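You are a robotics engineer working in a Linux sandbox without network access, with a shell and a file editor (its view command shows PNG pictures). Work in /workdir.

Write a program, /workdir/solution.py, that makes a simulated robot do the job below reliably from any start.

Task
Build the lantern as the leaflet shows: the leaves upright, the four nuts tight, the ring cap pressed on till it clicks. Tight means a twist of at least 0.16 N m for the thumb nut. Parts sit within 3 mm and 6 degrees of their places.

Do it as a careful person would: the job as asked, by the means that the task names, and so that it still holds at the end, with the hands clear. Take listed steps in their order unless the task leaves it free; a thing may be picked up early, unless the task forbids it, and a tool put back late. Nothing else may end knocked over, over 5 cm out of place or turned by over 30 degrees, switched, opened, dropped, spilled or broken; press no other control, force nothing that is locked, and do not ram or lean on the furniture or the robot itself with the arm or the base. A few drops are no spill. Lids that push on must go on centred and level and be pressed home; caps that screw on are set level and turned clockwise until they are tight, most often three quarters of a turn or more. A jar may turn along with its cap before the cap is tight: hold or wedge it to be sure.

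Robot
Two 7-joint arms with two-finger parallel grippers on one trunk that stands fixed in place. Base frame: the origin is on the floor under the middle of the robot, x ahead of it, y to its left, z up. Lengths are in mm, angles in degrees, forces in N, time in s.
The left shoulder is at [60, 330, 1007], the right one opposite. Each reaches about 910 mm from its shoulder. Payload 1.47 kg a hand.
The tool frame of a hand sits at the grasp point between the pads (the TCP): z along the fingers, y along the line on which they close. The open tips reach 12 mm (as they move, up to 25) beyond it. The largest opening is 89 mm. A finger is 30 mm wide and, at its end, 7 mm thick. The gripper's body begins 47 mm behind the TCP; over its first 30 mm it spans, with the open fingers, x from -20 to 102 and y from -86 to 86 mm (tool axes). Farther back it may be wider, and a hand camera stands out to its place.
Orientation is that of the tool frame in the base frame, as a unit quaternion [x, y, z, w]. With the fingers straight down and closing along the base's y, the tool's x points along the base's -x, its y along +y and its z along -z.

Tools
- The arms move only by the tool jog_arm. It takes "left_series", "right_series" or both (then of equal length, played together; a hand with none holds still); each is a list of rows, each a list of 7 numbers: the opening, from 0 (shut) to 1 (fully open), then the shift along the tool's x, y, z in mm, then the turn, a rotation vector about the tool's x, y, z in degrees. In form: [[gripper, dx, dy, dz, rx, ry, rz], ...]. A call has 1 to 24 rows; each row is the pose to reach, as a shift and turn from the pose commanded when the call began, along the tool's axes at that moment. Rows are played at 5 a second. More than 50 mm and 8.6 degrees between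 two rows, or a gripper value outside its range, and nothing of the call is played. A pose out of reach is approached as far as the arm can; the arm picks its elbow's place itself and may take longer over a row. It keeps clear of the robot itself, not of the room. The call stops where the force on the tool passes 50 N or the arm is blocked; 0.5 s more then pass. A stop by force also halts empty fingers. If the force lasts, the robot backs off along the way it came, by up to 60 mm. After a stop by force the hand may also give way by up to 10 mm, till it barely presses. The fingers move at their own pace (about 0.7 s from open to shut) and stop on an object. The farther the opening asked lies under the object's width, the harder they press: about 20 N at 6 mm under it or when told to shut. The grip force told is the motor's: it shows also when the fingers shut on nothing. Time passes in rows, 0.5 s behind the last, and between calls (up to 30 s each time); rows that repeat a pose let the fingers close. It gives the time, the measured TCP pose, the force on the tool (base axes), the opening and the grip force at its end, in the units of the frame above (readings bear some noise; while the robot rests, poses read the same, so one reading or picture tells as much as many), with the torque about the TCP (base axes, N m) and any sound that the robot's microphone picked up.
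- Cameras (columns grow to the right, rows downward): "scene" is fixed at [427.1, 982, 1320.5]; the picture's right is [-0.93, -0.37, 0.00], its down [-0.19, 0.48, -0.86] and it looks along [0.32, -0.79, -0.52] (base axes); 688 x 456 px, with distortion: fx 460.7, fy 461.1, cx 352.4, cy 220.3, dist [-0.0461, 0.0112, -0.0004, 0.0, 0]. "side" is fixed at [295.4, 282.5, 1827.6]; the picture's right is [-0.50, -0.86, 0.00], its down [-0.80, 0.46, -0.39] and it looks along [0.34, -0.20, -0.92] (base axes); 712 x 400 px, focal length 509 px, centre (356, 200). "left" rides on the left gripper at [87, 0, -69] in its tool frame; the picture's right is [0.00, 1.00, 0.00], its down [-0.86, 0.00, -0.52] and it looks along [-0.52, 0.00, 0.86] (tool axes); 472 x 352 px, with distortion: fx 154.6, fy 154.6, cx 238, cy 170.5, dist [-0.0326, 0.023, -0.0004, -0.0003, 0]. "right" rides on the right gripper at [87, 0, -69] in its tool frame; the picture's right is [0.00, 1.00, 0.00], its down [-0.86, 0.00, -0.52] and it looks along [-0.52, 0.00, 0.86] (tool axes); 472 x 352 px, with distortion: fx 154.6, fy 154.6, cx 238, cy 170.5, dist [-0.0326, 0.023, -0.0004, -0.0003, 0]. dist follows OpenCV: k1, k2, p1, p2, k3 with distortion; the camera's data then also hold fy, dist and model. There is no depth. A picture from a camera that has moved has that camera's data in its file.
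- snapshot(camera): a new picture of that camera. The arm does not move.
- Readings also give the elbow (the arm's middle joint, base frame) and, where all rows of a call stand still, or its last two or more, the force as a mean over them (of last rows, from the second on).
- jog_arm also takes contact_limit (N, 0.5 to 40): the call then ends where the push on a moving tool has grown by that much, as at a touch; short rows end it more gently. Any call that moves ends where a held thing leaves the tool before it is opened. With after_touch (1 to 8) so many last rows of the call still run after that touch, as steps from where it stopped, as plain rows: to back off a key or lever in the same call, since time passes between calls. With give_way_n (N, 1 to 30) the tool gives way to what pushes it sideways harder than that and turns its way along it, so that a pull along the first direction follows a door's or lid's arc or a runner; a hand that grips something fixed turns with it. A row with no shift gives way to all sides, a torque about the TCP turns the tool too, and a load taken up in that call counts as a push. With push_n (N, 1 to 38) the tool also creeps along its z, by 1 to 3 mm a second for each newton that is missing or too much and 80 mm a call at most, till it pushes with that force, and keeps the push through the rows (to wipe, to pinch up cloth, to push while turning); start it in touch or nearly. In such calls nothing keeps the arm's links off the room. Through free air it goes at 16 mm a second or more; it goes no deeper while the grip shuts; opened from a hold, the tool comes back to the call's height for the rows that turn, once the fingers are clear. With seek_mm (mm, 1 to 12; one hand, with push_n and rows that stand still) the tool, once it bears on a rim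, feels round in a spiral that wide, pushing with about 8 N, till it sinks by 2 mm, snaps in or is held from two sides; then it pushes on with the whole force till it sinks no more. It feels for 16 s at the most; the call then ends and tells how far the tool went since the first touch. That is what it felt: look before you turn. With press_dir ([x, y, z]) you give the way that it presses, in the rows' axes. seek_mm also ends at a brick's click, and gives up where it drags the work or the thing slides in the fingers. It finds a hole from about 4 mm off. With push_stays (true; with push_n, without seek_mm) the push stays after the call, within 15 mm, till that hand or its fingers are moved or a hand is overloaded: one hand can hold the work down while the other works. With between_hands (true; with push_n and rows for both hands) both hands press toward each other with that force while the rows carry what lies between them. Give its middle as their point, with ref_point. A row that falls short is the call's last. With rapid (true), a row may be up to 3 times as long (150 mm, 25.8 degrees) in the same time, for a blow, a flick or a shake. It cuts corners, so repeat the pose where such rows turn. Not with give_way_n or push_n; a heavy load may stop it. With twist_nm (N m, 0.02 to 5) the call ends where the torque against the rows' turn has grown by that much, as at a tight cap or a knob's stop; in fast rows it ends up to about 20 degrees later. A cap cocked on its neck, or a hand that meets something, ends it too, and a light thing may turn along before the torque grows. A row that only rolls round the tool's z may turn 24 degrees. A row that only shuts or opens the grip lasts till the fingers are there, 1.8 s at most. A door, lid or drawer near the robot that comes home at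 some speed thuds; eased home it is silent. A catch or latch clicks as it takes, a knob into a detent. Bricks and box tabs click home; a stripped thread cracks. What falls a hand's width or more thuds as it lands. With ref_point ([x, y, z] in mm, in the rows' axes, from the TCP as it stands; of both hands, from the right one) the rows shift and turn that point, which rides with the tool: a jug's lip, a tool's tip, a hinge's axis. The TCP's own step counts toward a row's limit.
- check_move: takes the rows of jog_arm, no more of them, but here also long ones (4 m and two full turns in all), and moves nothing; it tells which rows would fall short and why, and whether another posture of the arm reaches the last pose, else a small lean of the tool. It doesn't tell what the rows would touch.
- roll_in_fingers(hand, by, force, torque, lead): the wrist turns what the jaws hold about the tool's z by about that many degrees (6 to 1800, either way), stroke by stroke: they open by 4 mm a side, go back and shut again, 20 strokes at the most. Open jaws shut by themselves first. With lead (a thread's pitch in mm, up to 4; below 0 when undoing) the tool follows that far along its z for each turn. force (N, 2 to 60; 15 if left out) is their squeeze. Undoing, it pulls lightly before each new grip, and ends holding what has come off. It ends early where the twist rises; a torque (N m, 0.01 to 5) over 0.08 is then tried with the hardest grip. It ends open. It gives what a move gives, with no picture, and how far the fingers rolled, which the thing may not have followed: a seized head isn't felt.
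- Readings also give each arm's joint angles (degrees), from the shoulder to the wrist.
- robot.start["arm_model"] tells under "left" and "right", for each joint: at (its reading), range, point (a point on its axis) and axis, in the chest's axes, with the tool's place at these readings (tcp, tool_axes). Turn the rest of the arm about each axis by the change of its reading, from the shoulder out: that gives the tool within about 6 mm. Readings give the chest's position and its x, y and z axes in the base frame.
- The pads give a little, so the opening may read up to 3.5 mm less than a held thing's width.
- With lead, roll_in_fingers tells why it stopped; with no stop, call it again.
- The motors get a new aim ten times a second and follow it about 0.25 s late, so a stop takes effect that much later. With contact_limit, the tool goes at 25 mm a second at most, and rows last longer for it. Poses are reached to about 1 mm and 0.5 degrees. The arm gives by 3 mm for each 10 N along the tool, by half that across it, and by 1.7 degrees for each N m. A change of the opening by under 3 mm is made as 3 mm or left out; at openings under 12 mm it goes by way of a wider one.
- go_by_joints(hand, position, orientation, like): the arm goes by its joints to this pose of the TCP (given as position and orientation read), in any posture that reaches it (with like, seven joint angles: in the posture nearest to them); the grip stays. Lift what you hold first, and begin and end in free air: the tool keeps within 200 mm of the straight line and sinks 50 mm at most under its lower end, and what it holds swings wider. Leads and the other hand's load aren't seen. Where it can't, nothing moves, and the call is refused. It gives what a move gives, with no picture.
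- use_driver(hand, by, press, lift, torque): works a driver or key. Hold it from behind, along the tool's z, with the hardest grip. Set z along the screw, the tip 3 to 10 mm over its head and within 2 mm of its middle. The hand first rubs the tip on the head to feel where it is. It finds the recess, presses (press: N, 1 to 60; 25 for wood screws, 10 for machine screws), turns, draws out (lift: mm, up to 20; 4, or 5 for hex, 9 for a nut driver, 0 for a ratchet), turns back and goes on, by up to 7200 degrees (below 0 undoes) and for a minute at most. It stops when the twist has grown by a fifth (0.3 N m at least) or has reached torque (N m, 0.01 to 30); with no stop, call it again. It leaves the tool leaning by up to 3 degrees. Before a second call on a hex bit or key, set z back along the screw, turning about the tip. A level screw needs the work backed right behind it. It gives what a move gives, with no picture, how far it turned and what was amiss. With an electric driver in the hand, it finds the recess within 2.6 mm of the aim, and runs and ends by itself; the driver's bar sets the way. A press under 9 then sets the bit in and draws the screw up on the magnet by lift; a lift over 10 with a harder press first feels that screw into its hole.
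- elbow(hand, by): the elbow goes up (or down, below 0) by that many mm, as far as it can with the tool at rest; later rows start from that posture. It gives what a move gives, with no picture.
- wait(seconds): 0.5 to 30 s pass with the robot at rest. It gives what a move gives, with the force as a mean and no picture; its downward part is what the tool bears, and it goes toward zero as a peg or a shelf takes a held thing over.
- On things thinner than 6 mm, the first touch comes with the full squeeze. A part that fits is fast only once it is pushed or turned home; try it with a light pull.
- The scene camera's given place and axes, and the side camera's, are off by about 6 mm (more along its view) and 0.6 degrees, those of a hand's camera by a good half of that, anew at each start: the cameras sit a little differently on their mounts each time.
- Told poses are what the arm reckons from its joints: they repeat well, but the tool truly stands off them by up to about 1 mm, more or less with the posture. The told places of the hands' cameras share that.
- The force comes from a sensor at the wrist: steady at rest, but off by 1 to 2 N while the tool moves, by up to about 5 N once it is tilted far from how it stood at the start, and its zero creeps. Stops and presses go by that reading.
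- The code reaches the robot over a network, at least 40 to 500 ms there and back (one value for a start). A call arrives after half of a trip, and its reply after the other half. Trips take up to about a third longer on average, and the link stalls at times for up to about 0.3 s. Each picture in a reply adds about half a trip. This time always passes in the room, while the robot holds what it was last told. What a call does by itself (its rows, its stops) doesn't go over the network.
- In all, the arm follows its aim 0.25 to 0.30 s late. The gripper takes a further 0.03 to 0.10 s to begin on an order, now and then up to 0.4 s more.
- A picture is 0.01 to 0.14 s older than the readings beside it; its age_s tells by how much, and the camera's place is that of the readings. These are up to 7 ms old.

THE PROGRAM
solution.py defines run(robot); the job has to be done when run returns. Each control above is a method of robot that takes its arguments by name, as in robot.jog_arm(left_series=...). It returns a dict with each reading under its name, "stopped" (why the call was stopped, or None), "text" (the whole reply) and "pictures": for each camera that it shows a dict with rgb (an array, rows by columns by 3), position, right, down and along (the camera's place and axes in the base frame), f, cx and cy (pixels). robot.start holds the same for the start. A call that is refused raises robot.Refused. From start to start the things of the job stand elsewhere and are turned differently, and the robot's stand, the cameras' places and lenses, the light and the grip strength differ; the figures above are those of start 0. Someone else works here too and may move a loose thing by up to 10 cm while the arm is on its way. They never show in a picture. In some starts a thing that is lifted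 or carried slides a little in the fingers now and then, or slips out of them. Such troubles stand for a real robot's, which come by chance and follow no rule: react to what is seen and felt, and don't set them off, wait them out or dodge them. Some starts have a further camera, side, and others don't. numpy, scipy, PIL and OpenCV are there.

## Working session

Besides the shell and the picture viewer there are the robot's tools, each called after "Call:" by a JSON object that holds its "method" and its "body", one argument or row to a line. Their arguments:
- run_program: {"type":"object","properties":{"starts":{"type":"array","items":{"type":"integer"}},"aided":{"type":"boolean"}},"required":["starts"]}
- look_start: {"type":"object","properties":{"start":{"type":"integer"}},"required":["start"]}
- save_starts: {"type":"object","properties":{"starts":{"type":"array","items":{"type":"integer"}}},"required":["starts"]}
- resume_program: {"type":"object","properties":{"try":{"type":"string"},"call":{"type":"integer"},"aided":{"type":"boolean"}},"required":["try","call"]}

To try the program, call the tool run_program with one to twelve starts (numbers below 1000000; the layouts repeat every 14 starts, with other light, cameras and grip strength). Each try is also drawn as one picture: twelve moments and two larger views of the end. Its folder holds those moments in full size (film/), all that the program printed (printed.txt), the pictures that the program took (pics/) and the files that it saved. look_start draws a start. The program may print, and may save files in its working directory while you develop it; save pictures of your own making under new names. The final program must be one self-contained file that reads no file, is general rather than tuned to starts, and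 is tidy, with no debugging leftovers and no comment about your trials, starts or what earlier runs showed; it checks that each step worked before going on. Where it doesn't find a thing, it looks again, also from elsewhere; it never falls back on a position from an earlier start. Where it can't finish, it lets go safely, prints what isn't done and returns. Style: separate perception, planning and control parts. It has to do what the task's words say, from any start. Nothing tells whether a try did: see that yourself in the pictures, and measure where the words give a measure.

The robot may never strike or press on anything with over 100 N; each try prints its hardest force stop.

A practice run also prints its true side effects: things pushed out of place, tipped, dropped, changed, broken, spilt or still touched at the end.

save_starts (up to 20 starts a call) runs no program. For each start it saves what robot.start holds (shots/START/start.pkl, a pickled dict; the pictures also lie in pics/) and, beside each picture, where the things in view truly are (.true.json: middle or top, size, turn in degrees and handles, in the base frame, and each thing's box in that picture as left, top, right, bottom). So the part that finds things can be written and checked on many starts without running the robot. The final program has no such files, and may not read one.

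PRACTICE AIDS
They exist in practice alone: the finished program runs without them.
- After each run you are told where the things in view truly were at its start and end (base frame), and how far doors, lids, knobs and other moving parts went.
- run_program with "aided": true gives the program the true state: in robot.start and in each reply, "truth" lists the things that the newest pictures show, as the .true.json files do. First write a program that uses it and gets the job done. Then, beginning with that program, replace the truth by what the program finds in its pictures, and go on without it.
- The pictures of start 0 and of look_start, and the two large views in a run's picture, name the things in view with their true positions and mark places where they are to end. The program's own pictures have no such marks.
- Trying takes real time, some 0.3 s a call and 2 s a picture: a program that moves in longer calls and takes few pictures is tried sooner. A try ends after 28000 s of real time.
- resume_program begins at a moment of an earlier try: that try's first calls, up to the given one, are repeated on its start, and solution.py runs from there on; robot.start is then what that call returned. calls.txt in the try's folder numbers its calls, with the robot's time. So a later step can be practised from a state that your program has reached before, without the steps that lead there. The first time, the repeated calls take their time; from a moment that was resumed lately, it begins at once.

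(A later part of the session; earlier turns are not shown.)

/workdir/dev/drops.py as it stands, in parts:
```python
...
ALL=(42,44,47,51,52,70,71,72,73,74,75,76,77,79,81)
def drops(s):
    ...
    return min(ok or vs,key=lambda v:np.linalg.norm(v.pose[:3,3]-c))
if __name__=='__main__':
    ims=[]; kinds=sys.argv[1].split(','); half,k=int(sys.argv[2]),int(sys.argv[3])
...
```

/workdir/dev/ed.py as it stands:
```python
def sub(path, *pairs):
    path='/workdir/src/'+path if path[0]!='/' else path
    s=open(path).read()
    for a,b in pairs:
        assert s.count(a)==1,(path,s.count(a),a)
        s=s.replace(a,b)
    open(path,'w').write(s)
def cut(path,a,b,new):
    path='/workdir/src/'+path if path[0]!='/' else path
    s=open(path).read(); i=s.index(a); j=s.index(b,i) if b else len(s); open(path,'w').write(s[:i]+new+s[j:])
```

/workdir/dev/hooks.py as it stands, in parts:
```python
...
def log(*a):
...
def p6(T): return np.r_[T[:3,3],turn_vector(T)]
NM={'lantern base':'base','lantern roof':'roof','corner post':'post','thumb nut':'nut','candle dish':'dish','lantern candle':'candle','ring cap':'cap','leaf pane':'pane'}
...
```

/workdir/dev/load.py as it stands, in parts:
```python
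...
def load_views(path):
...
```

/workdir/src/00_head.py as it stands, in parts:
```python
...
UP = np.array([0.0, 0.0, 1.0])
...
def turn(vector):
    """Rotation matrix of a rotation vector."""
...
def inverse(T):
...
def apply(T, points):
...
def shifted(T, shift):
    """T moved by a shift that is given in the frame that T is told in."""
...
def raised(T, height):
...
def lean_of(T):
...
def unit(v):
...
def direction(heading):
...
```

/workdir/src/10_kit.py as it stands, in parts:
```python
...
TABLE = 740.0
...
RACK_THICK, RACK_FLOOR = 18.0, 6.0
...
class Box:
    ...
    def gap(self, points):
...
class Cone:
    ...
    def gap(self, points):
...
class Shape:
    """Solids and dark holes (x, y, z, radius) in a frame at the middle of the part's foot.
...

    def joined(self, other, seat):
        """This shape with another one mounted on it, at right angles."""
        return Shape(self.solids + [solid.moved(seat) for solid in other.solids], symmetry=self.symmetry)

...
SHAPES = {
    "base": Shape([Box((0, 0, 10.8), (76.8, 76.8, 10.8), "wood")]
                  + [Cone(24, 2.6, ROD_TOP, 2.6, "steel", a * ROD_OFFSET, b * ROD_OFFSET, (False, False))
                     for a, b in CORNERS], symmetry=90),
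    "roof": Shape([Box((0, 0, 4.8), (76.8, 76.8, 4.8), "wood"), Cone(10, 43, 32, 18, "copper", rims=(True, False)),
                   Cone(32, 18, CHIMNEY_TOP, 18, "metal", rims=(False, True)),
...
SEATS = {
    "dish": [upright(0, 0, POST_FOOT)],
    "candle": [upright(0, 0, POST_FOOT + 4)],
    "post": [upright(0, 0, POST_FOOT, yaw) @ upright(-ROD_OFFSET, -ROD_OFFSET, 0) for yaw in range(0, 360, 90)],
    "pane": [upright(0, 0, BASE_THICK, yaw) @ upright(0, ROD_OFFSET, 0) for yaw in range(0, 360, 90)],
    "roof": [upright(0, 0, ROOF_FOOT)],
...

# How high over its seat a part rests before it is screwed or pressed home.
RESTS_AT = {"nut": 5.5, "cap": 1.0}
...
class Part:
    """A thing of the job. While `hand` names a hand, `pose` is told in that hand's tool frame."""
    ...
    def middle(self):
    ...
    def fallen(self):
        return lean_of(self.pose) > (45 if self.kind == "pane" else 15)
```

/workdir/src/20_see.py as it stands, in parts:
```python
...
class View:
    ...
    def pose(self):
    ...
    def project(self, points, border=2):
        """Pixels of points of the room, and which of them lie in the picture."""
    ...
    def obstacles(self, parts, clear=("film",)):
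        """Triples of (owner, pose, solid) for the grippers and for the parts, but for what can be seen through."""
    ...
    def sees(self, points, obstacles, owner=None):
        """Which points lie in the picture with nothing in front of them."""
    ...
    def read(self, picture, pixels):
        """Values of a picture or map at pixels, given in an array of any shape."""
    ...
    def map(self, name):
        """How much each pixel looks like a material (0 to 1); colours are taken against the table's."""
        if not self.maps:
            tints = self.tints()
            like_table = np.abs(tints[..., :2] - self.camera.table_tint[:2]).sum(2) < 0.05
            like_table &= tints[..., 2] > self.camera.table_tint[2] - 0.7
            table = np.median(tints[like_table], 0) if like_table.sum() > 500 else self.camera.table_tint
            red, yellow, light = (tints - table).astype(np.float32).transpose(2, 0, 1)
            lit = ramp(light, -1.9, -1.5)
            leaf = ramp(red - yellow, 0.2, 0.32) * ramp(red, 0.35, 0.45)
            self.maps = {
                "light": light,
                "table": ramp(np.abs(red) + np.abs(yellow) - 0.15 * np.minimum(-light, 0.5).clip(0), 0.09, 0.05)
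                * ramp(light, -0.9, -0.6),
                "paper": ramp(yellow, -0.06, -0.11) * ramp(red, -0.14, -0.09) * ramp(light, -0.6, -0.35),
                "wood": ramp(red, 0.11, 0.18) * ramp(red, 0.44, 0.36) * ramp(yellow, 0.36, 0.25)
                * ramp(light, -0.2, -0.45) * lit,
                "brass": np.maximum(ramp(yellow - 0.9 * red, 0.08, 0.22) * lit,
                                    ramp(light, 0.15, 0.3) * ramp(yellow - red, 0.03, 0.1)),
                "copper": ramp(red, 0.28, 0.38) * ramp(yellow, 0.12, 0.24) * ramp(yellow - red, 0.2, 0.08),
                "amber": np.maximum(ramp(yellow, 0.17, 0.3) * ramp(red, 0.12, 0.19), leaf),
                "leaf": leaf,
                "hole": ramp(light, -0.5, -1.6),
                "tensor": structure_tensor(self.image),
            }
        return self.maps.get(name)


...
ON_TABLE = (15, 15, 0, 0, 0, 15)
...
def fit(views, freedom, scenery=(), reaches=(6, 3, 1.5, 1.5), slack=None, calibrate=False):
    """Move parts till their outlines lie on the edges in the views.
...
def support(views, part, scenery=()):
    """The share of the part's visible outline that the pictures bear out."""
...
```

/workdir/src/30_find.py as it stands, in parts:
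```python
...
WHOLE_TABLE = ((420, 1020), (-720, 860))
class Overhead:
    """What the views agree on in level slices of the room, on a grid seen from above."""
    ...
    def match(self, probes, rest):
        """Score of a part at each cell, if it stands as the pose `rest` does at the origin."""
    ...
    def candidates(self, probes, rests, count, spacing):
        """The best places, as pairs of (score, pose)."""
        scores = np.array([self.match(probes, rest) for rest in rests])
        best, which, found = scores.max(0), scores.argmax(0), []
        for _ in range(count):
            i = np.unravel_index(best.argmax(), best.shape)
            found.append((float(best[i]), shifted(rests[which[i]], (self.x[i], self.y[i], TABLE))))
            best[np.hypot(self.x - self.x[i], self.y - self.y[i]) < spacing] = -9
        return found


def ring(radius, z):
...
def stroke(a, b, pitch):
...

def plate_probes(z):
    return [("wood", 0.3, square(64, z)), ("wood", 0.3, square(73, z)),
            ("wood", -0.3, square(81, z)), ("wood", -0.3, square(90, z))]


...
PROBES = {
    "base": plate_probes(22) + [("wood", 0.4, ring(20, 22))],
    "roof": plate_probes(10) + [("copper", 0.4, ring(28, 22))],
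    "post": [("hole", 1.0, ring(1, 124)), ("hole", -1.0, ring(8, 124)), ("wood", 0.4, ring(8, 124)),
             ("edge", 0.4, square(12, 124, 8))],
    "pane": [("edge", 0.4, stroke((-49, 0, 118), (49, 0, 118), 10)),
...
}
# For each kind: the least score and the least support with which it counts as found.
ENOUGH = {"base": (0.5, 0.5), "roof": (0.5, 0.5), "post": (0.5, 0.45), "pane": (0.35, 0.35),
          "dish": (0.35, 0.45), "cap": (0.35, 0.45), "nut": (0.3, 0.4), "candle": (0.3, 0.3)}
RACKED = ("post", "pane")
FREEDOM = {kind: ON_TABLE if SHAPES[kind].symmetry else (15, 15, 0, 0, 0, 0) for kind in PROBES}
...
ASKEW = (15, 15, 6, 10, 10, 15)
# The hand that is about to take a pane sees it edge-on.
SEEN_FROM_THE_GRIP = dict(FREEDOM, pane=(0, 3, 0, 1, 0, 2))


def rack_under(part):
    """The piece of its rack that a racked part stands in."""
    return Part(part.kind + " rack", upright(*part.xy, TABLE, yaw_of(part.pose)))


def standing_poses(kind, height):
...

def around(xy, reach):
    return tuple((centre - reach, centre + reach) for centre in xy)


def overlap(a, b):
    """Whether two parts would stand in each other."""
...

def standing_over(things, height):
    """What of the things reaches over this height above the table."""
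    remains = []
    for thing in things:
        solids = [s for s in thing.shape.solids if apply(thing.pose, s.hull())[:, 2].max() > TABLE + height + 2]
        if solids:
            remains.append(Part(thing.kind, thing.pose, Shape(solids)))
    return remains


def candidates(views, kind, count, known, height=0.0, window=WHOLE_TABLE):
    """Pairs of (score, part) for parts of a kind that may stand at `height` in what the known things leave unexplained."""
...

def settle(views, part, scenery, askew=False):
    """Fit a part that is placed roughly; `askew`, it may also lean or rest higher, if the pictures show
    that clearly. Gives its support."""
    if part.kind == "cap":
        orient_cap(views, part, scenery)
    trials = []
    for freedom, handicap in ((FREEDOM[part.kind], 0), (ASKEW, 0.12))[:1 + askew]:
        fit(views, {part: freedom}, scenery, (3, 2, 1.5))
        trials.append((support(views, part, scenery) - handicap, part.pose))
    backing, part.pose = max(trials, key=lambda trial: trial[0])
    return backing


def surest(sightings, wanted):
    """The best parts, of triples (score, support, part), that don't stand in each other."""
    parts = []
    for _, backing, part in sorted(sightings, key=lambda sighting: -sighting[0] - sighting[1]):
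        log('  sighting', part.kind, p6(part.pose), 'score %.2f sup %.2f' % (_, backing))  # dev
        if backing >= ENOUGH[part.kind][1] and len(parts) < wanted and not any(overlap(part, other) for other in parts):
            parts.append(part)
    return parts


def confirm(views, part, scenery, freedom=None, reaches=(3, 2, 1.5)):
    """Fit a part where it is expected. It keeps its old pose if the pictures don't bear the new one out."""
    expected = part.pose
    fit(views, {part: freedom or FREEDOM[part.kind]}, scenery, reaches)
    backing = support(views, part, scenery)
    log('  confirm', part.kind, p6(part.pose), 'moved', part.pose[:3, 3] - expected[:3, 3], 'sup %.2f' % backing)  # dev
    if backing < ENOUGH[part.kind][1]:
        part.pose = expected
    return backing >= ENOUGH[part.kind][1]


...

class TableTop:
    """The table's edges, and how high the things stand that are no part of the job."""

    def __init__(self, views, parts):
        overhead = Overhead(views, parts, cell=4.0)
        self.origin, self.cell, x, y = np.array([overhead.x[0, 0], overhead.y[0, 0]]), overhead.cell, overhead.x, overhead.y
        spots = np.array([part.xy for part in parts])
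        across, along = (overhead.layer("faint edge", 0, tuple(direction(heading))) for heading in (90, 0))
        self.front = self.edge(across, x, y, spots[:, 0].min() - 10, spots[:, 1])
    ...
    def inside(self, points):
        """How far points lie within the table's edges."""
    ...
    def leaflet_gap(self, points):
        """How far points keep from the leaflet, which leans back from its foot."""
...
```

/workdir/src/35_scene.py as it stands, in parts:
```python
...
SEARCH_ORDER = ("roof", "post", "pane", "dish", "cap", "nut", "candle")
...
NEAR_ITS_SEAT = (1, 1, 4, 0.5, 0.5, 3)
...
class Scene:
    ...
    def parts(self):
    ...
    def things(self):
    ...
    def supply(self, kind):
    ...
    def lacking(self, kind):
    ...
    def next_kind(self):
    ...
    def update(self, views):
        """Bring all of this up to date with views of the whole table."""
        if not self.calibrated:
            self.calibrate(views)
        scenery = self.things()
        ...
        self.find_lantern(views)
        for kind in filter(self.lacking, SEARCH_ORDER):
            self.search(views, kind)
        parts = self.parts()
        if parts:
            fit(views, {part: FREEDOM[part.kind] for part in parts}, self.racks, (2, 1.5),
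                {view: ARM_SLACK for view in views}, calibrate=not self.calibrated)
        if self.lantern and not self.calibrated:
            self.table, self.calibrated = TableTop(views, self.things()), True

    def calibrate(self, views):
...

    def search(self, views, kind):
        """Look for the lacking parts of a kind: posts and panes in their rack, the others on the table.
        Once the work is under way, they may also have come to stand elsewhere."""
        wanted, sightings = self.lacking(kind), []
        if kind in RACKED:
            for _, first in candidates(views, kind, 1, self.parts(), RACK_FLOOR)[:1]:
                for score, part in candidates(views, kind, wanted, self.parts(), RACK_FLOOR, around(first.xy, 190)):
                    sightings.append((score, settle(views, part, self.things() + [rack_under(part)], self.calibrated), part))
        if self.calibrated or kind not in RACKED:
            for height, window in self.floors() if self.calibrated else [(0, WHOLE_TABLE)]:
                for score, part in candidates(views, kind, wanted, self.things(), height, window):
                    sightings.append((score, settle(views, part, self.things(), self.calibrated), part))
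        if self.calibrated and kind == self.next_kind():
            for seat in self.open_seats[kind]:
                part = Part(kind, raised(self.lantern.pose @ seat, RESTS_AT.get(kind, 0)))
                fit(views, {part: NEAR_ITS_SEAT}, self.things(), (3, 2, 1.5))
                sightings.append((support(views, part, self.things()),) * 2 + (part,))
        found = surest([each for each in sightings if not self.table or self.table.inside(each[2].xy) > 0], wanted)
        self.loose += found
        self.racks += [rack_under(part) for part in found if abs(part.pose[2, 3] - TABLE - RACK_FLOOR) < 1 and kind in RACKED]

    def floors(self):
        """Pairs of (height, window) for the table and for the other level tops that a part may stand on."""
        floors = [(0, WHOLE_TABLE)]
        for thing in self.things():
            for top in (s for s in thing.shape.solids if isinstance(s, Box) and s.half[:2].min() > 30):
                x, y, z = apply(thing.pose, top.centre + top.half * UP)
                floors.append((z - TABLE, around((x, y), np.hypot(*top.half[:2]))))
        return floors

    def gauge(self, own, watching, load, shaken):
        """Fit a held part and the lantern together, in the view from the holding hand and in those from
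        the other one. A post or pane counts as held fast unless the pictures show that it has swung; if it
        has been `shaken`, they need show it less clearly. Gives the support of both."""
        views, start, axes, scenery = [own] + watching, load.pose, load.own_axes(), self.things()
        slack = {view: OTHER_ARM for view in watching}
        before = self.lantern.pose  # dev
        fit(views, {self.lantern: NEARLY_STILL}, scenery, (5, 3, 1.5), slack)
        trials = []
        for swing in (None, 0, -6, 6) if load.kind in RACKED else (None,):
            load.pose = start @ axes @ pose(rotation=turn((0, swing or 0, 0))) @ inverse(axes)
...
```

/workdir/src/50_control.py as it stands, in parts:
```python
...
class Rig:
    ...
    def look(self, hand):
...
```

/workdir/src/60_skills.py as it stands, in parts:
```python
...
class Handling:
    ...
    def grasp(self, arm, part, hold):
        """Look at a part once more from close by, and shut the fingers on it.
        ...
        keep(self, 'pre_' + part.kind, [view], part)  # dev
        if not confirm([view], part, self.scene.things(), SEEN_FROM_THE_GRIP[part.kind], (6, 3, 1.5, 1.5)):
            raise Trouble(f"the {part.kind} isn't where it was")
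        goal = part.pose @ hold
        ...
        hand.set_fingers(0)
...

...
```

```bash
cd /workdir && cat > /tmp/e2.py <<'EOF'
exec(open('/workdir/dev/ed.py').read())
sub('10_kit.py',
('''        return lean_of(self.pose) > (45 if self.kind == "pane" else 15)
''','''        return not self.hand and lean_of(self.pose) > (45 if self.kind == "pane" else 15)
'''),
('''# How high over its seat a part rests''','''END_OVER_END = Rotation.from_rotvec(np.pi * direction(45)).as_matrix()

# How high over its seat a part rests'''),
('''    def joined(self, other, seat):''','''    def flipped(self, where):
        """The pose `where`, turned end over end about the middle."""
        return where @ pose(self.middle, turn(180 * direction(45))) @ pose(-self.middle)

    def resting(self, rotation, height=0.0):
        """The pose in which the shape rests at that height, so turned, with its middle over the origin."""
        T = pose(rotation=rotation) @ pose(-self.middle)
        return raised(T, height - apply(T, self.hull)[:, 2].min())

    def joined(self, other, seat):'''),
('''END_OVER_END = Rotation.from_rotvec(np.pi * direction(45)).as_matrix()

''',''))
sub('30_find.py',
('''        scores = np.array([self.match(probes, rest) for rest in rests])
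        best, which, found = scores.max(0), scores.argmax(0), []
''','''        best, which, found = np.full(self.x.shape, -9.0), np.zeros(self.x.shape, int), []
        for k, rest in enumerate(rests):
            score = self.match(probes, rest)
            best, which = np.maximum(score, best), np.where(score > best, k, which)
'''),
('''def plate_probes(z):''','''def flanks(x, y, length):
    """Two lines along a part's axis, one on either side."""
    return np.vstack([stroke((x, side * y, 0), (x, side * y, length), length / 5) for side in (-1, 1)])


def plate_probes(z):'''),
('''# For each kind: the least score''','''# The same for the long parts when they lie on their side, with x pointing down.
LYING_PROBES = {
    "post": [("wood", 0.8, stroke((0, 0, -8), (0, 0, 133), 20)), ("wood", -0.65, flanks(0, 22, 125)),
             ("wood", -0.15, np.vstack([ring(1, z)[:2] for z in (-15, 140)])), ("edge", 0.5, flanks(-12, 12, 125))],
    "candle": [("faint edge", 0.5, flanks(0, 21, 70)), ("faint edge", -0.25, flanks(-10, 0, 70)),
               ("faint edge", 0.2, np.vstack([stroke((-16, -14, z), (-16, 14, z), 7) for z in (0, 70)])),
               ("light", 0.3, flanks(-20, 0, 70)), ("table", 0.2, flanks(-10, 0, 70))],
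}
# For each kind: the leans with which it may come to rest when it has fallen over.
LEANS = {"post": (90, 80, 100, 70, 110, 55, 125), "candle": (90,), "dish": (90, 180), "nut": (48, 90, 180), "cap": (45, 110)}
# For each kind: the least score'''),
('''# The hand that is about to take a pane sees it edge-on.
SEEN_FROM_THE_GRIP = dict(FREEDOM, pane=(0, 3, 0, 1, 0, 2))

''','''# The hand that is about to take a pane sees it edge-on.
PANE_EDGE_ON = (0, 3, 0, 1, 0, 2)


def freedom_of(part):
    return ON_TABLE if part.fallen else FREEDOM[part.kind]

'''),
('''def around(xy, reach):''','''def fallen_poses(kind, height, step):
    full = 180 if kind in LYING_PROBES else 360
    return [SHAPES[kind].resting(turn((0, 0, yaw)) @ turn((0, lean, 0)), height)
            for lean in LEANS[kind] for yaw in range(0, full if lean < 180 else 1, step)]


def around(xy, reach):'''),
('''def settle(views, part, scenery, askew=False):''','''def fallen_candidates(views, kind, count, known, height, window):
    """Pairs of (score, parts), where the parts are ways in which a fallen one may lie at one place.
    The small kinds show by their colour alone, in whatever way they lie."""
    overhead = Overhead(views, standing_over(known, height), window, 4.0)
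    if kind in LYING_PROBES:
        return [(score, [Part(kind, where @ pose(along * UP)) for along in (0, -10, 10)]) for score, where in
                overhead.candidates(LYING_PROBES[kind], fallen_poses(kind, height, 9), count, 30)]
    return [(score, [Part(kind, shifted(rest, (*where[:2, 3], TABLE))) for rest in fallen_poses(kind, height, 30)])
            for score, where in overhead.candidates(PROBES[kind], standing_poses(kind, height), count, 25)]


def nearest_views(views, point, count=6):
    showing = [view for view in views if view.project(point[None], 10)[1][0]]
    return sorted(showing, key=lambda view: np.linalg.norm(view.pose[:3, 3] - point))[:count]


def settle_fallen(views, trials, scenery):
    """Of ways in which a fallen part may lie, the one that the pictures bear out best: its support, and the part."""
    views = nearest_views(views, trials[0].middle, 8)
    for part in trials:
        fit(views, {part: ASKEW if part.kind in LYING_PROBES else ON_TABLE}, scenery, (5, 3, 1.5))
    part = max(trials, key=lambda trial: support(views, trial, scenery))
    if part.kind == "candle":
        orient_candle(views, part, scenery)
    return settle(views, part, scenery, askew=True), part


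def settle(views, part, scenery, askew=False):'''),
('''((FREEDOM[part.kind], 0), (ASKEW, 0.12))''','''((freedom_of(part), 0), (ASKEW, 0.12))'''),
('''{part: freedom or FREEDOM[part.kind]}''','''{part: freedom or freedom_of(part)}'''),
('''class TableTop:''','''def orient_candle(views, candle, scenery):
    """Turn the frame of a lying candle so that its top is at the end where the wick shows."""
    def wick_shows(where):
        points, total = apply(where, np.vstack([ring(r, z)[:, :3] for r in (0.5, 1.5) for z in (73, 75)])), 0
        for view in views:
            seen = view.sees(points, view.obstacles([body, *scenery]), body)
            darkness = view.read(view.map("thin and dark"), view.project(points)[0])
            total += darkness[seen].max(initial=0) / np.linalg.norm(view.pose[:3, 3] - candle.middle) ** 2
        log('  wick', total * 1e4)  # dev
        return total

    body, scenery = Part("candle", candle.pose, Shape(candle.shape.solids[:1])), [part for part in scenery if part is not candle]
    candle.pose = max(candle.pose, candle.shape.flipped(candle.pose), key=wick_shows)


class TableTop:'''))
sub('20_see.py',('''                "tensor":''','''                "thin and dark": cv2.morphologyEx(np.ascontiguousarray(light), cv2.MORPH_BLACKHAT, np.ones((5, 5))),
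                "tensor":'''))
sub('35_scene.py',
('''        """Bring all of this up to date with views of the whole table."""''','''        """Bring all of this up to date with views of the whole table. Gives the parts that are at new places."""'''),
('''        for kind in filter(self.lacking, SEARCH_ORDER):
            self.search(views, kind)
''','''        found = [part for kind in filter(self.lacking, SEARCH_ORDER) for part in self.search(views, kind)]
'''),
('''{part: FREEDOM[part.kind] for part in parts}''','''{part: freedom_of(part) for part in parts}'''),
('''        if self.lantern and not self.calibrated:
            self.table, self.calibrated = TableTop(views, self.things()), True
''','''        if self.calibrated:
            return found
        if self.lantern:
            self.table, self.calibrated = TableTop(views, self.things()), True
        return []
'''))
cut('35_scene.py','    def search(self, views, kind):','    def floors(self):','''    def search(self, views, kind):
        """Look for the lacking parts of a kind: posts and panes in their rack, the others on the table.
        Once the work is under way, they may be anywhere. Gives those that are found."""
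        sightings = self.seen_in_rack(views, kind) if kind in RACKED else []
        if self.calibrated or kind not in RACKED:
            sightings += self.seen_standing(views, kind)
        if self.calibrated and kind in LEANS:
            sightings += self.seen_fallen(views, kind)
        if self.calibrated and kind == self.next_kind():
            sightings += self.seen_on_seats(views, kind)
        found = surest([each for each in sightings if self.on_table(each[2])], self.lacking(kind))
        self.loose += found
        self.racks += [rack_under(part) for part in found if abs(part.pose[2, 3] - TABLE - RACK_FLOOR) < 1 and kind in RACKED]
        return found

    def on_table(self, part):
        foot = np.array([[*part.middle[:2], TABLE]])
        return not self.table or min(self.table.inside(foot)[0], self.table.leaflet_gap(foot)[0] + 10) > 0

    def seen_in_rack(self, views, kind):
        """Like the next three, this gives sightings: triples of (score, support, part)."""
        return [(score, settle(views, part, self.things() + [rack_under(part)], self.calibrated), part)
                for _, first in candidates(views, kind, 1, self.parts(), RACK_FLOOR)[:1]
                for score, part in candidates(views, kind, self.lacking(kind), self.parts(), RACK_FLOOR, around(first.xy, 190))]

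    def seen_standing(self, views, kind):
        return [(score, settle(views, part, self.things(), self.calibrated), part)
                for height, window in (self.floors() if self.calibrated else [(0, WHOLE_TABLE)])
                for score, part in candidates(views, kind, self.lacking(kind), self.things(), height, window)]

    def seen_fallen(self, views, kind):
        places = [(score, trials) for height, window in self.floors()
                  for score, trials in fallen_candidates(views, kind, 12, self.parts(), height, window)
                  if score > 0.2 and self.on_table(trials[0]) and not any(overlap(trials[0], part) for part in self.parts())]
        places.sort(key=lambda place: -place[0])
        return [(score, *settle_fallen(views, trials, self.things())) for score, trials in places[:self.lacking(kind) + 3]]

    def seen_on_seats(self, views, kind):
        sightings = []
        for seat in self.open_seats[kind]:
            part = Part(kind, raised(self.lantern.pose @ seat, RESTS_AT.get(kind, 0)))
            fit(views, {part: NEAR_ITS_SEAT}, self.things(), (3, 2, 1.5))
            backing = support(views, part, self.things())
            sightings.append((backing, backing, part))
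        return sightings

''')
sub('30_find.py',("""log('  sighting', part.kind, p6(part.pose), 'score""","""log('  sighting', part.kind, np.r_[part.middle, lean_of(part.pose)], 'score"""))
sub('60_skills.py',('''SEEN_FROM_THE_GRIP[part.kind], (6, 3, 1.5, 1.5)):
''','''PANE_EDGE_ON if part.kind == "pane" else None, (6, 3, 1.5, 1.5)):
'''))
EOF
python3 /tmp/e2.py && cat > dev/t_search.py <<'EOF'
exec(open('/workdir/dev/drops.py').read().split("if __name__")[0])
def say(*a): print(*a,flush=True)
def seen_log():
    out=[]
    def lg(*a):
        if a[0]=='  sighting': out.append('%s %s'%(a[2].round(0).astype(int).tolist(),a[3].replace('score ','').replace('sup ','')))
    globals()['log']=lg; return out
mode=sys.argv[1]
if mode=='drops':
  kinds=sys.argv[2].split(',')
  for s in map(int,sys.argv[3:]) if len(sys.argv)>3 else ALL:
    d=drops(s); sc=d['scene']; vs=d['views']
    for p in sc.parts()+sc.racks: p.shape=SHAPES[p.kind]
    for kind in filter(sc.lacking,SEARCH_ORDER):
        if kind not in kinds: continue
        out=seen_log(); t0=time.time(); found=sc.search(vs,kind); tr=[t for t in d['true'] if NM[t['name']]==kind]
        mid=lambda p: apply(p.pose,(0,0,p.shape.height/2))
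        res=[]
        for t in tr:
            p=min(found,key=lambda p:np.linalg.norm(mid(p)-t['centre']),default=None); e=p and np.linalg.norm(mid(p)-t['centre'])
            res.append('%s lean %d: %s'%(np.round(t['centre']).astype(int).tolist(),t['tilt'],'err %.0f lean %.0f'%(e,lean_of(p.pose)) if p and e<20 else 'MISSED'))
        false=[p.middle.round(0) for p in found if not any(np.linalg.norm(mid(p)-t['centre'])<20 for t in tr)]
        say(s,kind,'%.0fs'%(time.time()-t0),'; '.join(res),'FALSE %s'%false if false else ''); say('     ',' | '.join(out[:4]))
else:
  for a in sys.argv[2:]:
    run,n=a.split(':'); d=load_views(glob.glob('/workdir/runs/%s/v%03d_*'%(run.replace('/','_start'),int(n)))[0]); sc,vs=d['scene'],d['views']
    for p in sc.loose+sc.racks: p.shape=SHAPES[p.kind]
    say('#',a,len(vs),{k:sc.lacking(k) for k in SEATS if sc.lacking(k)},'next',sc.next_kind())
    kinds=[k for k in SEARCH_ORDER if sc.lacking(k)] or [sc.next_kind()]
    for kind in kinds:
        gone=[] if sc.lacking(kind) else sc.supply(kind)[-1:]
        for p in gone: sc.loose.remove(p)
        out=seen_log(); t0=time.time(); found=sc.search(vs,kind)
        say(kind,'%.0fs'%(time.time()-t0),'removed',[p.middle.round(0) for p in gone],'found',[p.middle.round(0) for p in found]); say('   ',' | '.join(out[:5]))
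EOF
export OMP_NUM_THREADS=1; (timeout 560 python3 dev/t_search.py drops post,candle > /tmp/o1 2>&1 & timeout 560 python3 dev/t_search.py drops cap,pane > /tmp/o2 2>&1; wait); cat /tmp/o1 /tmp/o2
```

```text
42 post 26s [619, -273, 770] lean 90: err 1 lean 89; [572, -321, 808] lean 0: err 1 lean 0 
      [571, -321, 808, 0] 1.27 0.95 | [571, -321, 820, 0] 0.82 0.74 | [618, -273, 769, 89] 0.80 0.53 | [618, -273, 769, 89] 0.72 0.54
42 candle 10s [518, 110, 761] lean 90: err 1 lean 91 
      [519, 107, 761, 91] 0.61 0.82 | [540, -150, 757, 94] 0.41 0.32 | [508, -336, 751, 88] 0.44 0.28 | [502, -369, 738, 91] 0.40 0.31
44 post 22s [597, 6, 802] lean 0: err 1 lean 0; [615, -279, 813] lean 0: err 1 lean 0 
      [598, 5, 802, 0] 1.35 0.92 | [616, -279, 812, 0] 1.14 0.70 | [616, -279, 812, 0] 1.01 0.58 | [616, -279, 812, 0] 0.93 0.60
44 candle 11s [591, 234, 778] lean 0: err 1 lean 0 
      [591, 234, 775, 0] 0.95 0.86 | [634, 220, 758, 83] 0.40 0.42 | [511, 263, 762, 94] 0.45 0.30 | [511, 250, 752, 85] 0.42 0.27
47 post 27s [743, -244, 757] lean 95: err 1 lean 85; [618, -285, 765] lean 81: err 0 lean 99 
      [618, -285, 765, 99] 1.03 0.68 | [742, -245, 757, 85] 0.86 0.65 | [617, -285, 766, 95] 0.74 0.62 | [742, -245, 757, 85] 0.73 0.62
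47 candle 11s [565, 529, 761] lean 90: err 7 lean 90 
      [565, 525, 761, 90] 0.56 0.95 | [515, -139, 765, 79] 0.48 0.32 | [519, -175, 773, 88] 0.51 0.26 | [522, -73, 762, 93] 0.43 0.27
51 post 24s [676, -124, 813] lean 0: err 1 lean 0; [591, -25, 752] lean 90: err 2 lean 90 
      [591, -27, 752, 90] 1.05 0.88 | [676, -125, 812, 0] 1.02 0.59 | [591, -27, 752, 90] 0.75 0.76 | [603, -29, 752, 90] 0.70 0.76
51 candle 9s [-13, 452, 21] lean 90: MISSED FALSE [array([715., 251., 763.])]
      [715, 251, 763, 96] 0.41 0.37 | [504, 514, 750, 97] 0.42 0.33 | [791, 121, 750, 94] 0.41 0.26 | [508, 687, 774, 10] 0.46 0.19
52 post 30s [758, -154, 758] lean 95: err 1 lean 85; [655, -172, 813] lean 0: err 1 lean 0 
      [655, -171, 812, 0] 1.06 0.64 | [758, -154, 758, 85] 0.82 0.69 | [655, -171, 812, 0] 0.91 0.55 | [578, -89, 743, 87] 0.58 0.77
52 candle 8s [636, 337, 889] lean 47: MISSED FALSE [array([825., 175., 762.])]
      [825, 175, 762, 94] 0.41 0.36 | [543, -97, 754, 86] 0.41 0.23 | [567, 135, 758, 97] 0.40 0.21 | [543, -79, 752, 87] 0.40 0.18
70 post 21s [640, -349, 820] lean 0: err 2 lean 0 
      [640, -351, 820, 0] 1.17 0.82 | [640, -351, 808, 0] 0.70 0.59 | [577, -133, 749, 98] 0.61 0.54 | [701, -126, 744, 86] 0.56 0.55
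70 candle 9s [506, 85, 761] lean 90: err 7 lean 90 
      [510, 85, 760, 90] 0.76 0.91 | [531, 82, 759, 91] 0.40 0.54 | [502, -315, 737, 89] 0.39 0.35 | [542, -131, 759, 93] 0.40 0.30
71 post 21s [823, -246, 752] lean 90: err 1 lean 90 
      [824, -247, 751, 90] 0.93 0.68 | [824, -247, 752, 91] 0.67 0.66 | [825, -247, 751, 90] 0.62 0.65 | [796, -71, 755, 89] 0.58 0.37
71 candle 10s [515, 218, 778] lean 0: err 1 lean 0 
      [515, 218, 775, 0] 0.87 0.78 | [505, 695, 761, 90] 0.41 0.44 | [507, 691, 773, 13] 0.47 0.28 | [501, -164, 735, 93] 0.40 0.29
72 post 28s [643, -435, 770] lean 90: MISSED FALSE [array([ 529., -194.,  745.])]
      [529, -194, 745, 87] 0.62 0.79 | [641, -436, 762, 99] 0.62 0.39 | [654, -223, 744, 86] 0.55 0.36 | [644, -444, 794, 57] 0.65 0.25
72 candle 10s [586, 248, 778] lean 0: err 1 lean 0 
      [585, 248, 775, 0] 0.93 0.68 | [502, 209, 737, 91] 0.41 0.35 | [501, 345, 738, 91] 0.42 0.31 | [501, 302, 739, 87] 0.42 0.30
73 post 22s [690, -382, 820] lean 0: err 1 lean 0 
      [690, -382, 820, 0] 1.10 0.76 | [559, -240, 746, 81] 0.66 0.54 | [963, 286, 776, 110] 0.61 0.43 | [698, -376, 808, 0] 0.69 0.32
73 candle 7s [650, 179, 770] lean 82: err 1 lean 84 
      [646, 178, 770, 84] 0.68 0.75 | [646, 178, 770, 82] 0.56 0.79 | [658, 195, 775, 0] 0.45 0.31 | [515, -189, 764, 86] 0.46 0.26
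74 post 17s [644, -421, 770] lean 90: MISSED FALSE [array([ 536., -221.,  745.])]
      [536, -221, 745, 86] 0.63 0.70 | [981, 237, 772, 112] 0.62 0.43 | [610, -288, 754, 100] 0.57 0.36 | [930, 226, 775, 124] 0.59 0.24
74 candle 6s [769, 458, 761] lean 90: err 8 lean 89 
      [765, 457, 761, 89] 0.63 0.86 | [753, 456, 762, 89] 0.39 0.61 | [513, 523, 756, 90] 0.41 0.32 | [502, -114, 738, 92] 0.38 0.33
75 post 23s [710, -372, 815] lean 8: err 1 lean 8 
      [710, -371, 816, 8] 0.84 0.70 | [562, -123, 744, 96] 0.58 0.62 | [945, 306, 791, 126] 0.69 0.42 | [723, -378, 802, 0] 0.69 0.35
76 post 21s [735, -227, 764] lean 101: MISSED FALSE [array([616., -89., 751.])]
      [736, -222, 770, 108] 0.77 0.42 | [616, -89, 751, 85] 0.56 0.57 | [765, -224, 758, 102] 0.59 0.45 | [734, -107, 751, 87] 0.59 0.45
76 candle 9s [532, 576, 761] lean 90: err 7 lean 90 
      [529, 574, 761, 90] 0.59 0.87 | [517, 556, 762, 88] 0.40 0.58 | [504, 695, 760, 90] 0.41 0.44 | [534, 580, 775, 0] 0.38 0.37
77 post 21s [736, -199, 763] lean 100: err 1 lean 101 
      [736, -199, 764, 101] 0.85 0.73 | [737, -199, 764, 101] 0.71 0.75 | [737, -199, 764, 101] 0.64 0.73 | [880, -81, 751, 91] 0.57 0.43
77 candle 7s [755, 303, 761] lean 90: err 1 lean 89 
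      [756, 300, 761, 89] 0.65 0.76 | [799, 300, 764, 103] 0.43 0.47 | [689, -137, 760, 81] 0.44 0.26 | [709, -52, 764, 78] 0.42 0.24
79 post 21s [742, -278, 775] lean 90: err 2 lean 90 
      [742, -276, 774, 90] 0.62 0.53 | [672, 384, 756, 91] 0.55 0.30 | [797, -52, 749, 95] 0.59 0.22 | [851, 224, 787, 124] 0.55 0.20
79 candle 6s [739, 614, 761] lean 90: err 1 lean 90 
      [735, 614, 762, 90] 0.52 0.78 | [505, 695, 760, 88] 0.40 0.44 | [507, 691, 774, 11] 0.46 0.25 | [786, 99, 749, 92] 0.40 0.28
81 post 18s [614, -26, 752] lean 90: err 2 lean 91 
      [616, -26, 753, 91] 1.08 0.70 | [616, -27, 757, 87] 0.81 0.64 | [957, -115, 742, 92] 0.60 0.84 | [610, -4, 754, 90] 0.78 0.50
81 candle 6s [575, 315, 778] lean 0: err 1 lean 0 
      [576, 315, 775, 0] 0.73 0.79 | [521, 671, 753, 91] 0.41 0.45 | [515, 81, 754, 83] 0.43 0.36 | [508, 647, 775, 10] 0.46 0.19
42 pane 9s [-536, 813, 1] lean 90: MISSED; [552, 7, 751] lean 84: MISSED 
      [514, 654, 799, 1] 0.40 0.35
42 cap 11s [673, 58, 767] lean 0: err 1 lean 0 
      [672, 58, 756, 0] 0.75 0.64 | [673, 46, 769, 45] 0.72 0.24 | [982, 311, 769, 45] 0.29 0.31 | [684, 28, 791, 45] 0.24 0.16
44 pane 9s [274, 520, 1] lean 90: MISSED; [713, 191, 763] lean 77: MISSED 
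      [772, -581, 803, 1] 0.43 0.25 | [773, -583, 799, 0] 0.41 0.25
44 cap 20s [547, 265, 753] lean 117: err 1 lean 117 
      [551, 274, 758, 117] 0.52 0.47 | [716, 195, 774, 0] 0.65 0.13 | [549, 277, 756, 0] 0.53 0.22 | [711, 193, 787, 45] 0.63 0.11
47 pane 9s [557, 204, 741] lean 90: MISSED; [378, -13, 1] lean 90: MISSED 
      [698, -495, 805, 0] 0.42 0.32 | [620, -217, 799, 1] 0.41 0.31
47 cap 15s [597, 419, 789] lean 0: MISSED 
      [598, 427, 768, 110] 0.65 0.23 | [594, 426, 787, 45] 0.56 0.22 | [594, 426, 787, 45] 0.54 0.22 | [598, 425, 774, 0] 0.55 0.19
51 pane 10s [637, 292, 762] lean 84: MISSED; [644, 256, 762] lean 84: MISSED 
      [669, -81, 809, 1] 0.37 0.28 | [672, -55, 809, 0] 0.37 0.26 | [633, 303, 799, 0] 0.42 0.16
52 pane 8s [655, 319, 821] lean 3: MISSED; [649, 232, 810] lean 37: MISSED 
      
52 cap 14s [614, 168, 767] lean 0: MISSED 
      [614, 168, 756, 0] 0.54 0.37 | [611, 160, 769, 45] 0.52 0.19 | [667, 239, 768, 110] 0.34 0.07 | [653, 224, 789, 110] 0.28 0.11
70 pane 7s [686, 357, 813] lean 10: err 6 lean 1 
      [683, 360, 817, 1] 0.41 0.37 | [683, 360, 817, 1] 0.40 0.38 | [683, 360, 817, 1] 0.40 0.37
70 cap 9s [771, 168, 755] lean 114: MISSED FALSE [array([986., 309., 769.])]
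      [764, 172, 760, 113] 0.64 0.38 | [764, 173, 756, 0] 0.65 0.16 | [986, 309, 769, 45] 0.30 0.49 | [747, 175, 789, 110] 0.48 0.20
71 pane 9s [744, 422, 813] lean 10: err 1 lean 10 
      [744, 422, 813, 10] 0.63 0.70 | [744, 422, 813, 10] 0.63 0.70 | [744, 422, 813, 10] 0.48 0.70 | [776, 428, 805, 0] 0.35 0.22
71 cap 3s [-114, 724, 27] lean 0: MISSED 
      
72 pane 9s [677, 321, 821] lean 7: MISSED FALSE [array([955., 168., 805.])]
      [955, 168, 805, 1] 0.48 0.42 | [676, 324, 817, 1] 0.39 0.47 | [676, 324, 817, 1] 0.40 0.46 | [873, 260, 799, 1] 0.38 0.41
72 cap 8s [568, 374, 767] lean 0: err 2 lean 0 
      [567, 373, 756, 0] 0.75 0.59 | [580, 378, 769, 45] 0.73 0.26
73 pane 9s [680, 138, 757] lean 82: MISSED 
      
73 cap 13s [561, 333, 767] lean 0: err 1 lean 0 
      [561, 332, 756, 0] 0.72 0.62 | [565, 331, 768, 110] 0.70 0.21 | [681, 129, 791, 45] 0.32 0.09 | [680, 133, 769, 45] 0.25 0.10
74 pane 8s [644, 206, 805] lean 0: err 1 lean 0 
      [644, 206, 805, 0] 0.67 0.72 | [644, 206, 806, 0] 0.55 0.60 | [644, 206, 806, 0] 0.54 0.60 | [670, 200, 805, 0] 0.37 0.44
74 cap 5s [554, 541, 767] lean 0: err 1 lean 0 
      [554, 541, 756, 0] 0.75 0.71 | [556, 535, 760, 26] 0.73 0.41 | [966, 215, 769, 45] 0.31 0.26 | [971, 231, 769, 45] 0.22 0.26
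75 pane 9s [583, 296, 813] lean 10: err 1 lean 10 
      [583, 297, 814, 10] 0.51 0.54 | [583, 296, 815, 8] 0.53 0.43 | [513, 653, 799, 1] 0.40 0.39
75 cap 6s [572, 606, 758] lean 106: err 2 lean 107 
      [577, 599, 761, 107] 0.57 0.53 | [577, 606, 756, 0] 0.59 0.26 | [576, 589, 768, 110] 0.26 0.52
76 pane 9s [671, 520, 813] lean 10: err 1 lean 9 
      [671, 520, 813, 9] 0.71 0.60 | [671, 520, 813, 9] 0.70 0.60 | [671, 521, 813, 10] 0.58 0.63 | [654, 500, 818, 0] 0.43 0.27
76 cap 2s [423, 711, 13] lean 117: MISSED 
      
77 cap 6s [537, 398, 767] lean 0: err 1 lean 0 
      [537, 398, 756, 0] 0.82 0.57 | [545, 386, 769, 45] 0.79 0.30 | [876, 267, 768, 110] 0.23 0.21
79 pane 9s [672, 496, 805] lean 0: err 1 lean 0 
      [672, 497, 805, 0] 0.60 0.75 | [672, 497, 817, 0] 0.59 0.52 | [672, 497, 817, 0] 0.59 0.51 | [672, 498, 817, 2] 0.58 0.50
79 cap 13s [582, 431, 776] lean 46: MISSED 
      [610, 421, 769, 45] 0.63 0.31 | [595, 427, 786, 110] 0.41 0.25 | [595, 427, 786, 110] 0.40 0.25 | [600, 431, 774, 0] 0.41 0.24
81 pane 8s [739, 401, 813] lean 25: MISSED 
      
81 cap 10s [430, 440, 27] lean 0: MISSED 
      [964, 318, 769, 45] 0.25 0.35 | [744, 401, 786, 110] 0.28 0.12 | [754, 394, 786, 110] 0.27 0.12 | [750, 393, 769, 45] 0.23 0.11
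```

```bash
cd /workdir && cat > /tmp/e3.py <<'EOF'
exec(open('/workdir/dev/ed.py').read())
sub('30_find.py',
('''# The same for the long parts when they lie on their side, with x pointing down.
LYING_PROBES = {
''','''# The same for the big parts when they have fallen; those that lie on their side have x pointing down.
FALLEN_PROBES = {
    "pane": PROBES["pane"],
'''),
('''# For each kind: the leans with which it may come to rest when it has fallen over.
LEANS = {"post": (90, 80, 100, 70, 110, 55, 125), "candle": (90,), "dish": (90, 180), "nut": (48, 90, 180), "cap": (45, 110)}
''','''# For each kind: by how much it may be tipped about its y when it has come to rest after a fall.
LEANS = {"post": (90, 80, 100, 70, 110, 55, 125), "pane": (10, -10, 22, -22), "candle": (90,),
         "dish": (90, 180), "nut": (48, 90, 180), "cap": (45, 110)}
PANE_SLANTS = (8, -8, 18, -18, 28, -28)
'''),
('''def fallen_poses(kind, height, step):
    full = 180 if kind in LYING_PROBES else 360
    return [SHAPES[kind].resting(turn((0, 0, yaw)) @ turn((0, lean, 0)), height)
            for lean in LEANS[kind] for yaw in range(0, full if lean < 180 else 1, step)]
''','''def fallen_poses(kind, height):
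    yaws = {"pane": range(0, 180, 5), "post": range(0, 180, 9), "candle": range(0, 180, 9)}.get(kind, range(0, 360, 30))
    tips = [(0, lean, 0) for lean in LEANS[kind]] + [(slant, 0, 0) for slant in PANE_SLANTS if kind == "pane"]
    return [SHAPES[kind].resting(turn((0, 0, yaw)) @ turn(tip), height) for tip in tips for yaw in (yaws if tip[1] < 180 else [0])]
'''),
('''    if kind in LYING_PROBES:
        return [(score, [Part(kind, where @ pose(along * UP)) for along in (0, -10, 10)]) for score, where in
                overhead.candidates(LYING_PROBES[kind], fallen_poses(kind, height, 9), count, 30)]
    return [(score, [Part(kind, shifted(rest, (*where[:2, 3], TABLE))) for rest in fallen_poses(kind, height, 30)])
''','''    if kind in FALLEN_PROBES:
        return [(score, [Part(kind, where @ pose(along * UP)) for along in (0, -8, 8)]) for score, where in
                overhead.candidates(FALLEN_PROBES[kind], fallen_poses(kind, height), count, 30)]
    return [(score, [Part(kind, shifted(rest, (*where[:2, 3], TABLE))) for rest in fallen_poses(kind, height)])
'''),
('''ASKEW if part.kind in LYING_PROBES else''','''ASKEW if part.kind in FALLEN_PROBES else'''),
('''def standing_over(things, height):''','''def sunk_in(part, others):
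    """How deep a part would lie in the table or in other parts."""
    skin = apply(part.pose, part.shape.skin)
    return -min([skin[:, 2].min() - TABLE] + [solid.gap(apply(inverse(other.pose), skin)).min()
                                              for other in others for solid in other.shape.solids])


def amber_share(views, pane, scenery):
    """How much of a pane's face is amber, in the views that face it."""
    points, values = apply(pane.pose, [(x, 0, z) for x in range(-40, 41, 20) for z in range(30, 111, 20)]), []
    for view in views:
        if abs(unit(view.pose[:3, 3] - pane.middle) @ pane.pose[:3, 1]) > 0.25:
            seen = view.sees(points, view.obstacles(scenery))
            values += list(view.read(view.map("amber"), view.project(points)[0])[seen])
    return sum(values) / max(len(values), 10)


def standing_over(things, height):'''))
cut('30_find.py','def surest(sightings, wanted):','def confirm(','''def surest(sightings, wanted, proven=True):
    """The best parts, of triples (score, support, part), that don't stand in each other."""
    parts = []
    for _, backing, part in sorted(sightings, key=lambda sighting: -sighting[0] - sighting[1]):
        if proven: log('  sighting', part.kind, np.r_[part.middle, lean_of(part.pose)], 'score %.2f sup %.2f' % (_, backing))  # dev
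        if backing >= ENOUGH[part.kind][1] * proven and len(parts) < wanted and not any(overlap(part, other) for other in parts):
            parts.append(part)
    return parts


''')
sub('35_scene.py',
('''Gives the parts that are at new places."""''','''Gives what deserves a closer look."""'''),
('''        found = [part for kind in filter''','''        leads = [part for kind in filter'''),
('''            return found
        if self.lantern:''','''            return leads
        if self.lantern:'''),
('''        Once the work is under way, they may be anywhere. Gives those that are found."""''',
 '''        Once the work is under way, they may be anywhere. Gives those that are found; if they are too few,
        also the likeliest of the doubtful ones."""'''),
('''        found = surest([each for each in sightings if self.on_table(each[2])], self.lacking(kind))
''','''        sightings = [each for each in sightings if self.on_table(each[2])
                     and (kind != "pane" or amber_share(views, each[2], self.things()) > 0.7)]
        found = surest(sightings, self.lacking(kind))
'''),
('''and kind in RACKED]
        return found
''','''and kind in RACKED]
        return found + surest(sightings, len(found) + 2 if self.lacking(kind) else 0, proven=False)
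'''),
('''        places = [(score, trials) for height, window in self.floors()
''','''        floors = self.floors() + [(RACK_FLOOR, around(rack.xy, 60)) for rack in self.racks if rack.kind == kind + " rack"]
        places = [(score, trials) for height, window in floors
'''),
('''        return [(score, *settle_fallen(views, trials, self.things())) for score, trials in places[:self.lacking(kind) + 3]]
''','''        sightings = [(score, *settle_fallen(views, trials, self.things())) for score, trials in places[:8 if kind in RACKED else 4]]
        return [each for each in sightings if sunk_in(each[2], self.parts()) < 5]
'''))
sub('/workdir/dev/t_search.py',("t0=time.time(); found=sc.search(vs,kind); tr=","t0=time.time(); n=len(sc.loose); sc.search(vs,kind); found=sc.loose[n:]; tr="),("vs=d['views']\n    for p in sc.parts()","vs=d['views']+(sum(d['close'],[]) if 'close' in kinds else [])\n    for p in sc.parts()"))
EOF
python3 /tmp/e3.py; export OMP_NUM_THREADS=1; (timeout 560 python3 dev/t_search.py drops post,close 42 72 74 76 79 81 70 73 > /tmp/o1 2>&1 & timeout 560 python3 dev/t_search.py drops pane,close 52 70 71 72 74 75 76 79 81 73 > /tmp/o2 2>&1; wait); cat /tmp/o1 /tmp/o2; cat > /tmp/t2.py <<'EOF'
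exec(open('/workdir/dev/drops.py').read().split("if __name__")[0])
for s,pts in ((70,[(986,309),(932,284)]),(72,[(955,168),(873,260)]),(74,[(981,237)]),(75,[(945,306)])):
    d=drops(s); t=d['scene'].table
    print(s,t.leaflet_gap(np.array([(*p,740.) for p in pts])),[[ (x,y) for x in range(700,1000,10) if t.leaflet_gap(np.array([(x,y,740.)]))[0]<0][:1] for y in range(50,500,50)], [(u['name'],u['centre']) for u in d['truth'] if 'leaf' in u['name'] and 'pane' not in u['name']])
EOF
python3 /tmp/t2.py
```

```text
42 post 75s [619, -273, 770] lean 90: err 1 lean 90; [572, -321, 808] lean 0: err 1 lean 0 
      [571, -321, 808, 0] 1.24 0.93 | [571, -321, 820, 0] 0.65 0.76 | [618, -273, 769, 90] 0.82 0.57 | [618, -273, 769, 90] 0.79 0.57
72 post 42s [643, -435, 770] lean 90: MISSED 
      [644, -436, 768, 93] 0.67 0.43 | [642, -436, 774, 85] 0.66 0.36 | [637, -427, 761, 83] 0.60 0.30 | [636, -440, 804, 56] 0.74 0.15
74 post 32s [644, -421, 770] lean 90: err 1 lean 90 
      [645, -422, 770, 90] 0.64 0.65 | [645, -422, 769, 90] 0.59 0.61 | [645, -422, 770, 90] 0.64 0.53 | [982, 254, 760, 92] 0.63 0.25
76 post 33s [735, -227, 764] lean 101: err 0 lean 102 
      [735, -227, 764, 102] 0.81 0.55 | [732, -227, 765, 99] 0.60 0.57 | [613, -99, 756, 90] 0.58 0.20 | [702, -233, 784, 120] 0.52 0.18
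79 post 45s [742, -278, 775] lean 90: MISSED 
      [744, -274, 771, 98] 0.65 0.44 | [796, -59, 757, 86] 0.59 0.32 | [747, -279, 795, 60] 0.68 0.22 | [739, -272, 781, 112] 0.57 0.32
81 post 32s [614, -26, 752] lean 90: err 2 lean 90 
      [616, -26, 752, 90] 1.09 0.73 | [609, -3, 753, 90] 0.81 0.47 | [623, -54, 753, 89] 0.75 0.47 | [601, 30, 754, 88] 0.56 0.33
70 post 37s [640, -349, 820] lean 0: err 1 lean 0 
      [640, -350, 820, 0] 1.25 0.85 | [959, 308, 770, 110] 0.59 0.39 | [974, 319, 764, 102] 0.53 0.40 | [935, 262, 789, 128] 0.58 0.25
73 post 34s [690, -382, 820] lean 0: err 1 lean 0 
      [689, -382, 820, 0] 1.20 0.81 | [954, 468, 791, 128] 0.53 0.76 | [692, -380, 812, 5] 0.71 0.33 | [939, 268, 787, 125] 0.56 0.25
52 pane 91s [655, 319, 821] lean 3: MISSED; [649, 232, 810] lean 37: err 1 lean 37 
      [650, 233, 811, 37] 0.39 0.64 | [650, 232, 811, 37] 0.37 0.62 | [646, 222, 802, 26] 0.40 0.41
70 pane 39s [686, 357, 813] lean 10: err 2 lean 10 
      [686, 358, 812, 10] 0.57 0.66 | [686, 358, 812, 10] 0.57 0.66 | [686, 358, 812, 10] 0.56 0.66 | [686, 358, 812, 10] 0.54 0.66
71 pane 39s [744, 422, 813] lean 10: err 1 lean 10 
      [744, 421, 813, 10] 0.64 0.78 | [744, 421, 813, 10] 0.63 0.78 | [744, 421, 813, 10] 0.58 0.78 | [744, 421, 813, 10] 0.66 0.66
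72 pane 34s [677, 321, 821] lean 7: err 5 lean 2 
      [677, 324, 817, 2] 0.36 0.46 | [677, 324, 817, 2] 0.36 0.46
74 pane 45s [644, 206, 805] lean 0: err 1 lean 0 
      [644, 206, 805, 0] 0.75 0.75 | [645, 206, 806, 0] 0.66 0.74 | [645, 206, 806, 0] 0.65 0.74 | [645, 206, 806, 0] 0.63 0.74
75 pane 38s [583, 296, 813] lean 10: err 1 lean 10 
      [583, 297, 814, 10] 0.59 0.65 | [583, 297, 814, 10] 0.58 0.65 | [583, 297, 814, 10] 0.58 0.65 | [583, 297, 814, 10] 0.57 0.65
76 pane 53s [671, 520, 813] lean 10: err 1 lean 10 
      [671, 521, 813, 10] 0.78 0.82 | [671, 521, 813, 10] 0.74 0.81 | [671, 521, 813, 10] 0.63 0.82 | [671, 521, 813, 10] 0.71 0.70
79 pane 42s [672, 496, 805] lean 0: err 1 lean 0 
      [672, 497, 805, 0] 0.69 0.73 | [672, 497, 806, 0] 0.69 0.74 | [672, 497, 806, 0] 0.67 0.73 | [672, 497, 806, 0] 0.65 0.73
81 pane 37s [739, 401, 813] lean 25: err 3 lean 25 
      [740, 401, 816, 25] 0.42 0.58 | [740, 401, 817, 25] 0.40 0.55 | [738, 395, 808, 16] 0.42 0.40 | [738, 396, 808, 16] 0.42 0.39
73 pane 42s [680, 138, 757] lean 82: MISSED 
      
70 [16.2 64.4] [[], [], [], [], [], [], [(970, 350)], [(950, 400)], [(950, 450)]] []
72 [14.4  1.8] [[], [], [], [(880, 200)], [(880, 250)], [(880, 300)], [(880, 350)], [(880, 400)], [(880, 450)]] []
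74 [17.1] [[], [], [], [], [], [(930, 300)], [(930, 350)], [(940, 400)], [(940, 450)]] []
75 [51.86] [[], [], [], [], [], [], [], [(980, 400)], [(980, 450)]] []
```

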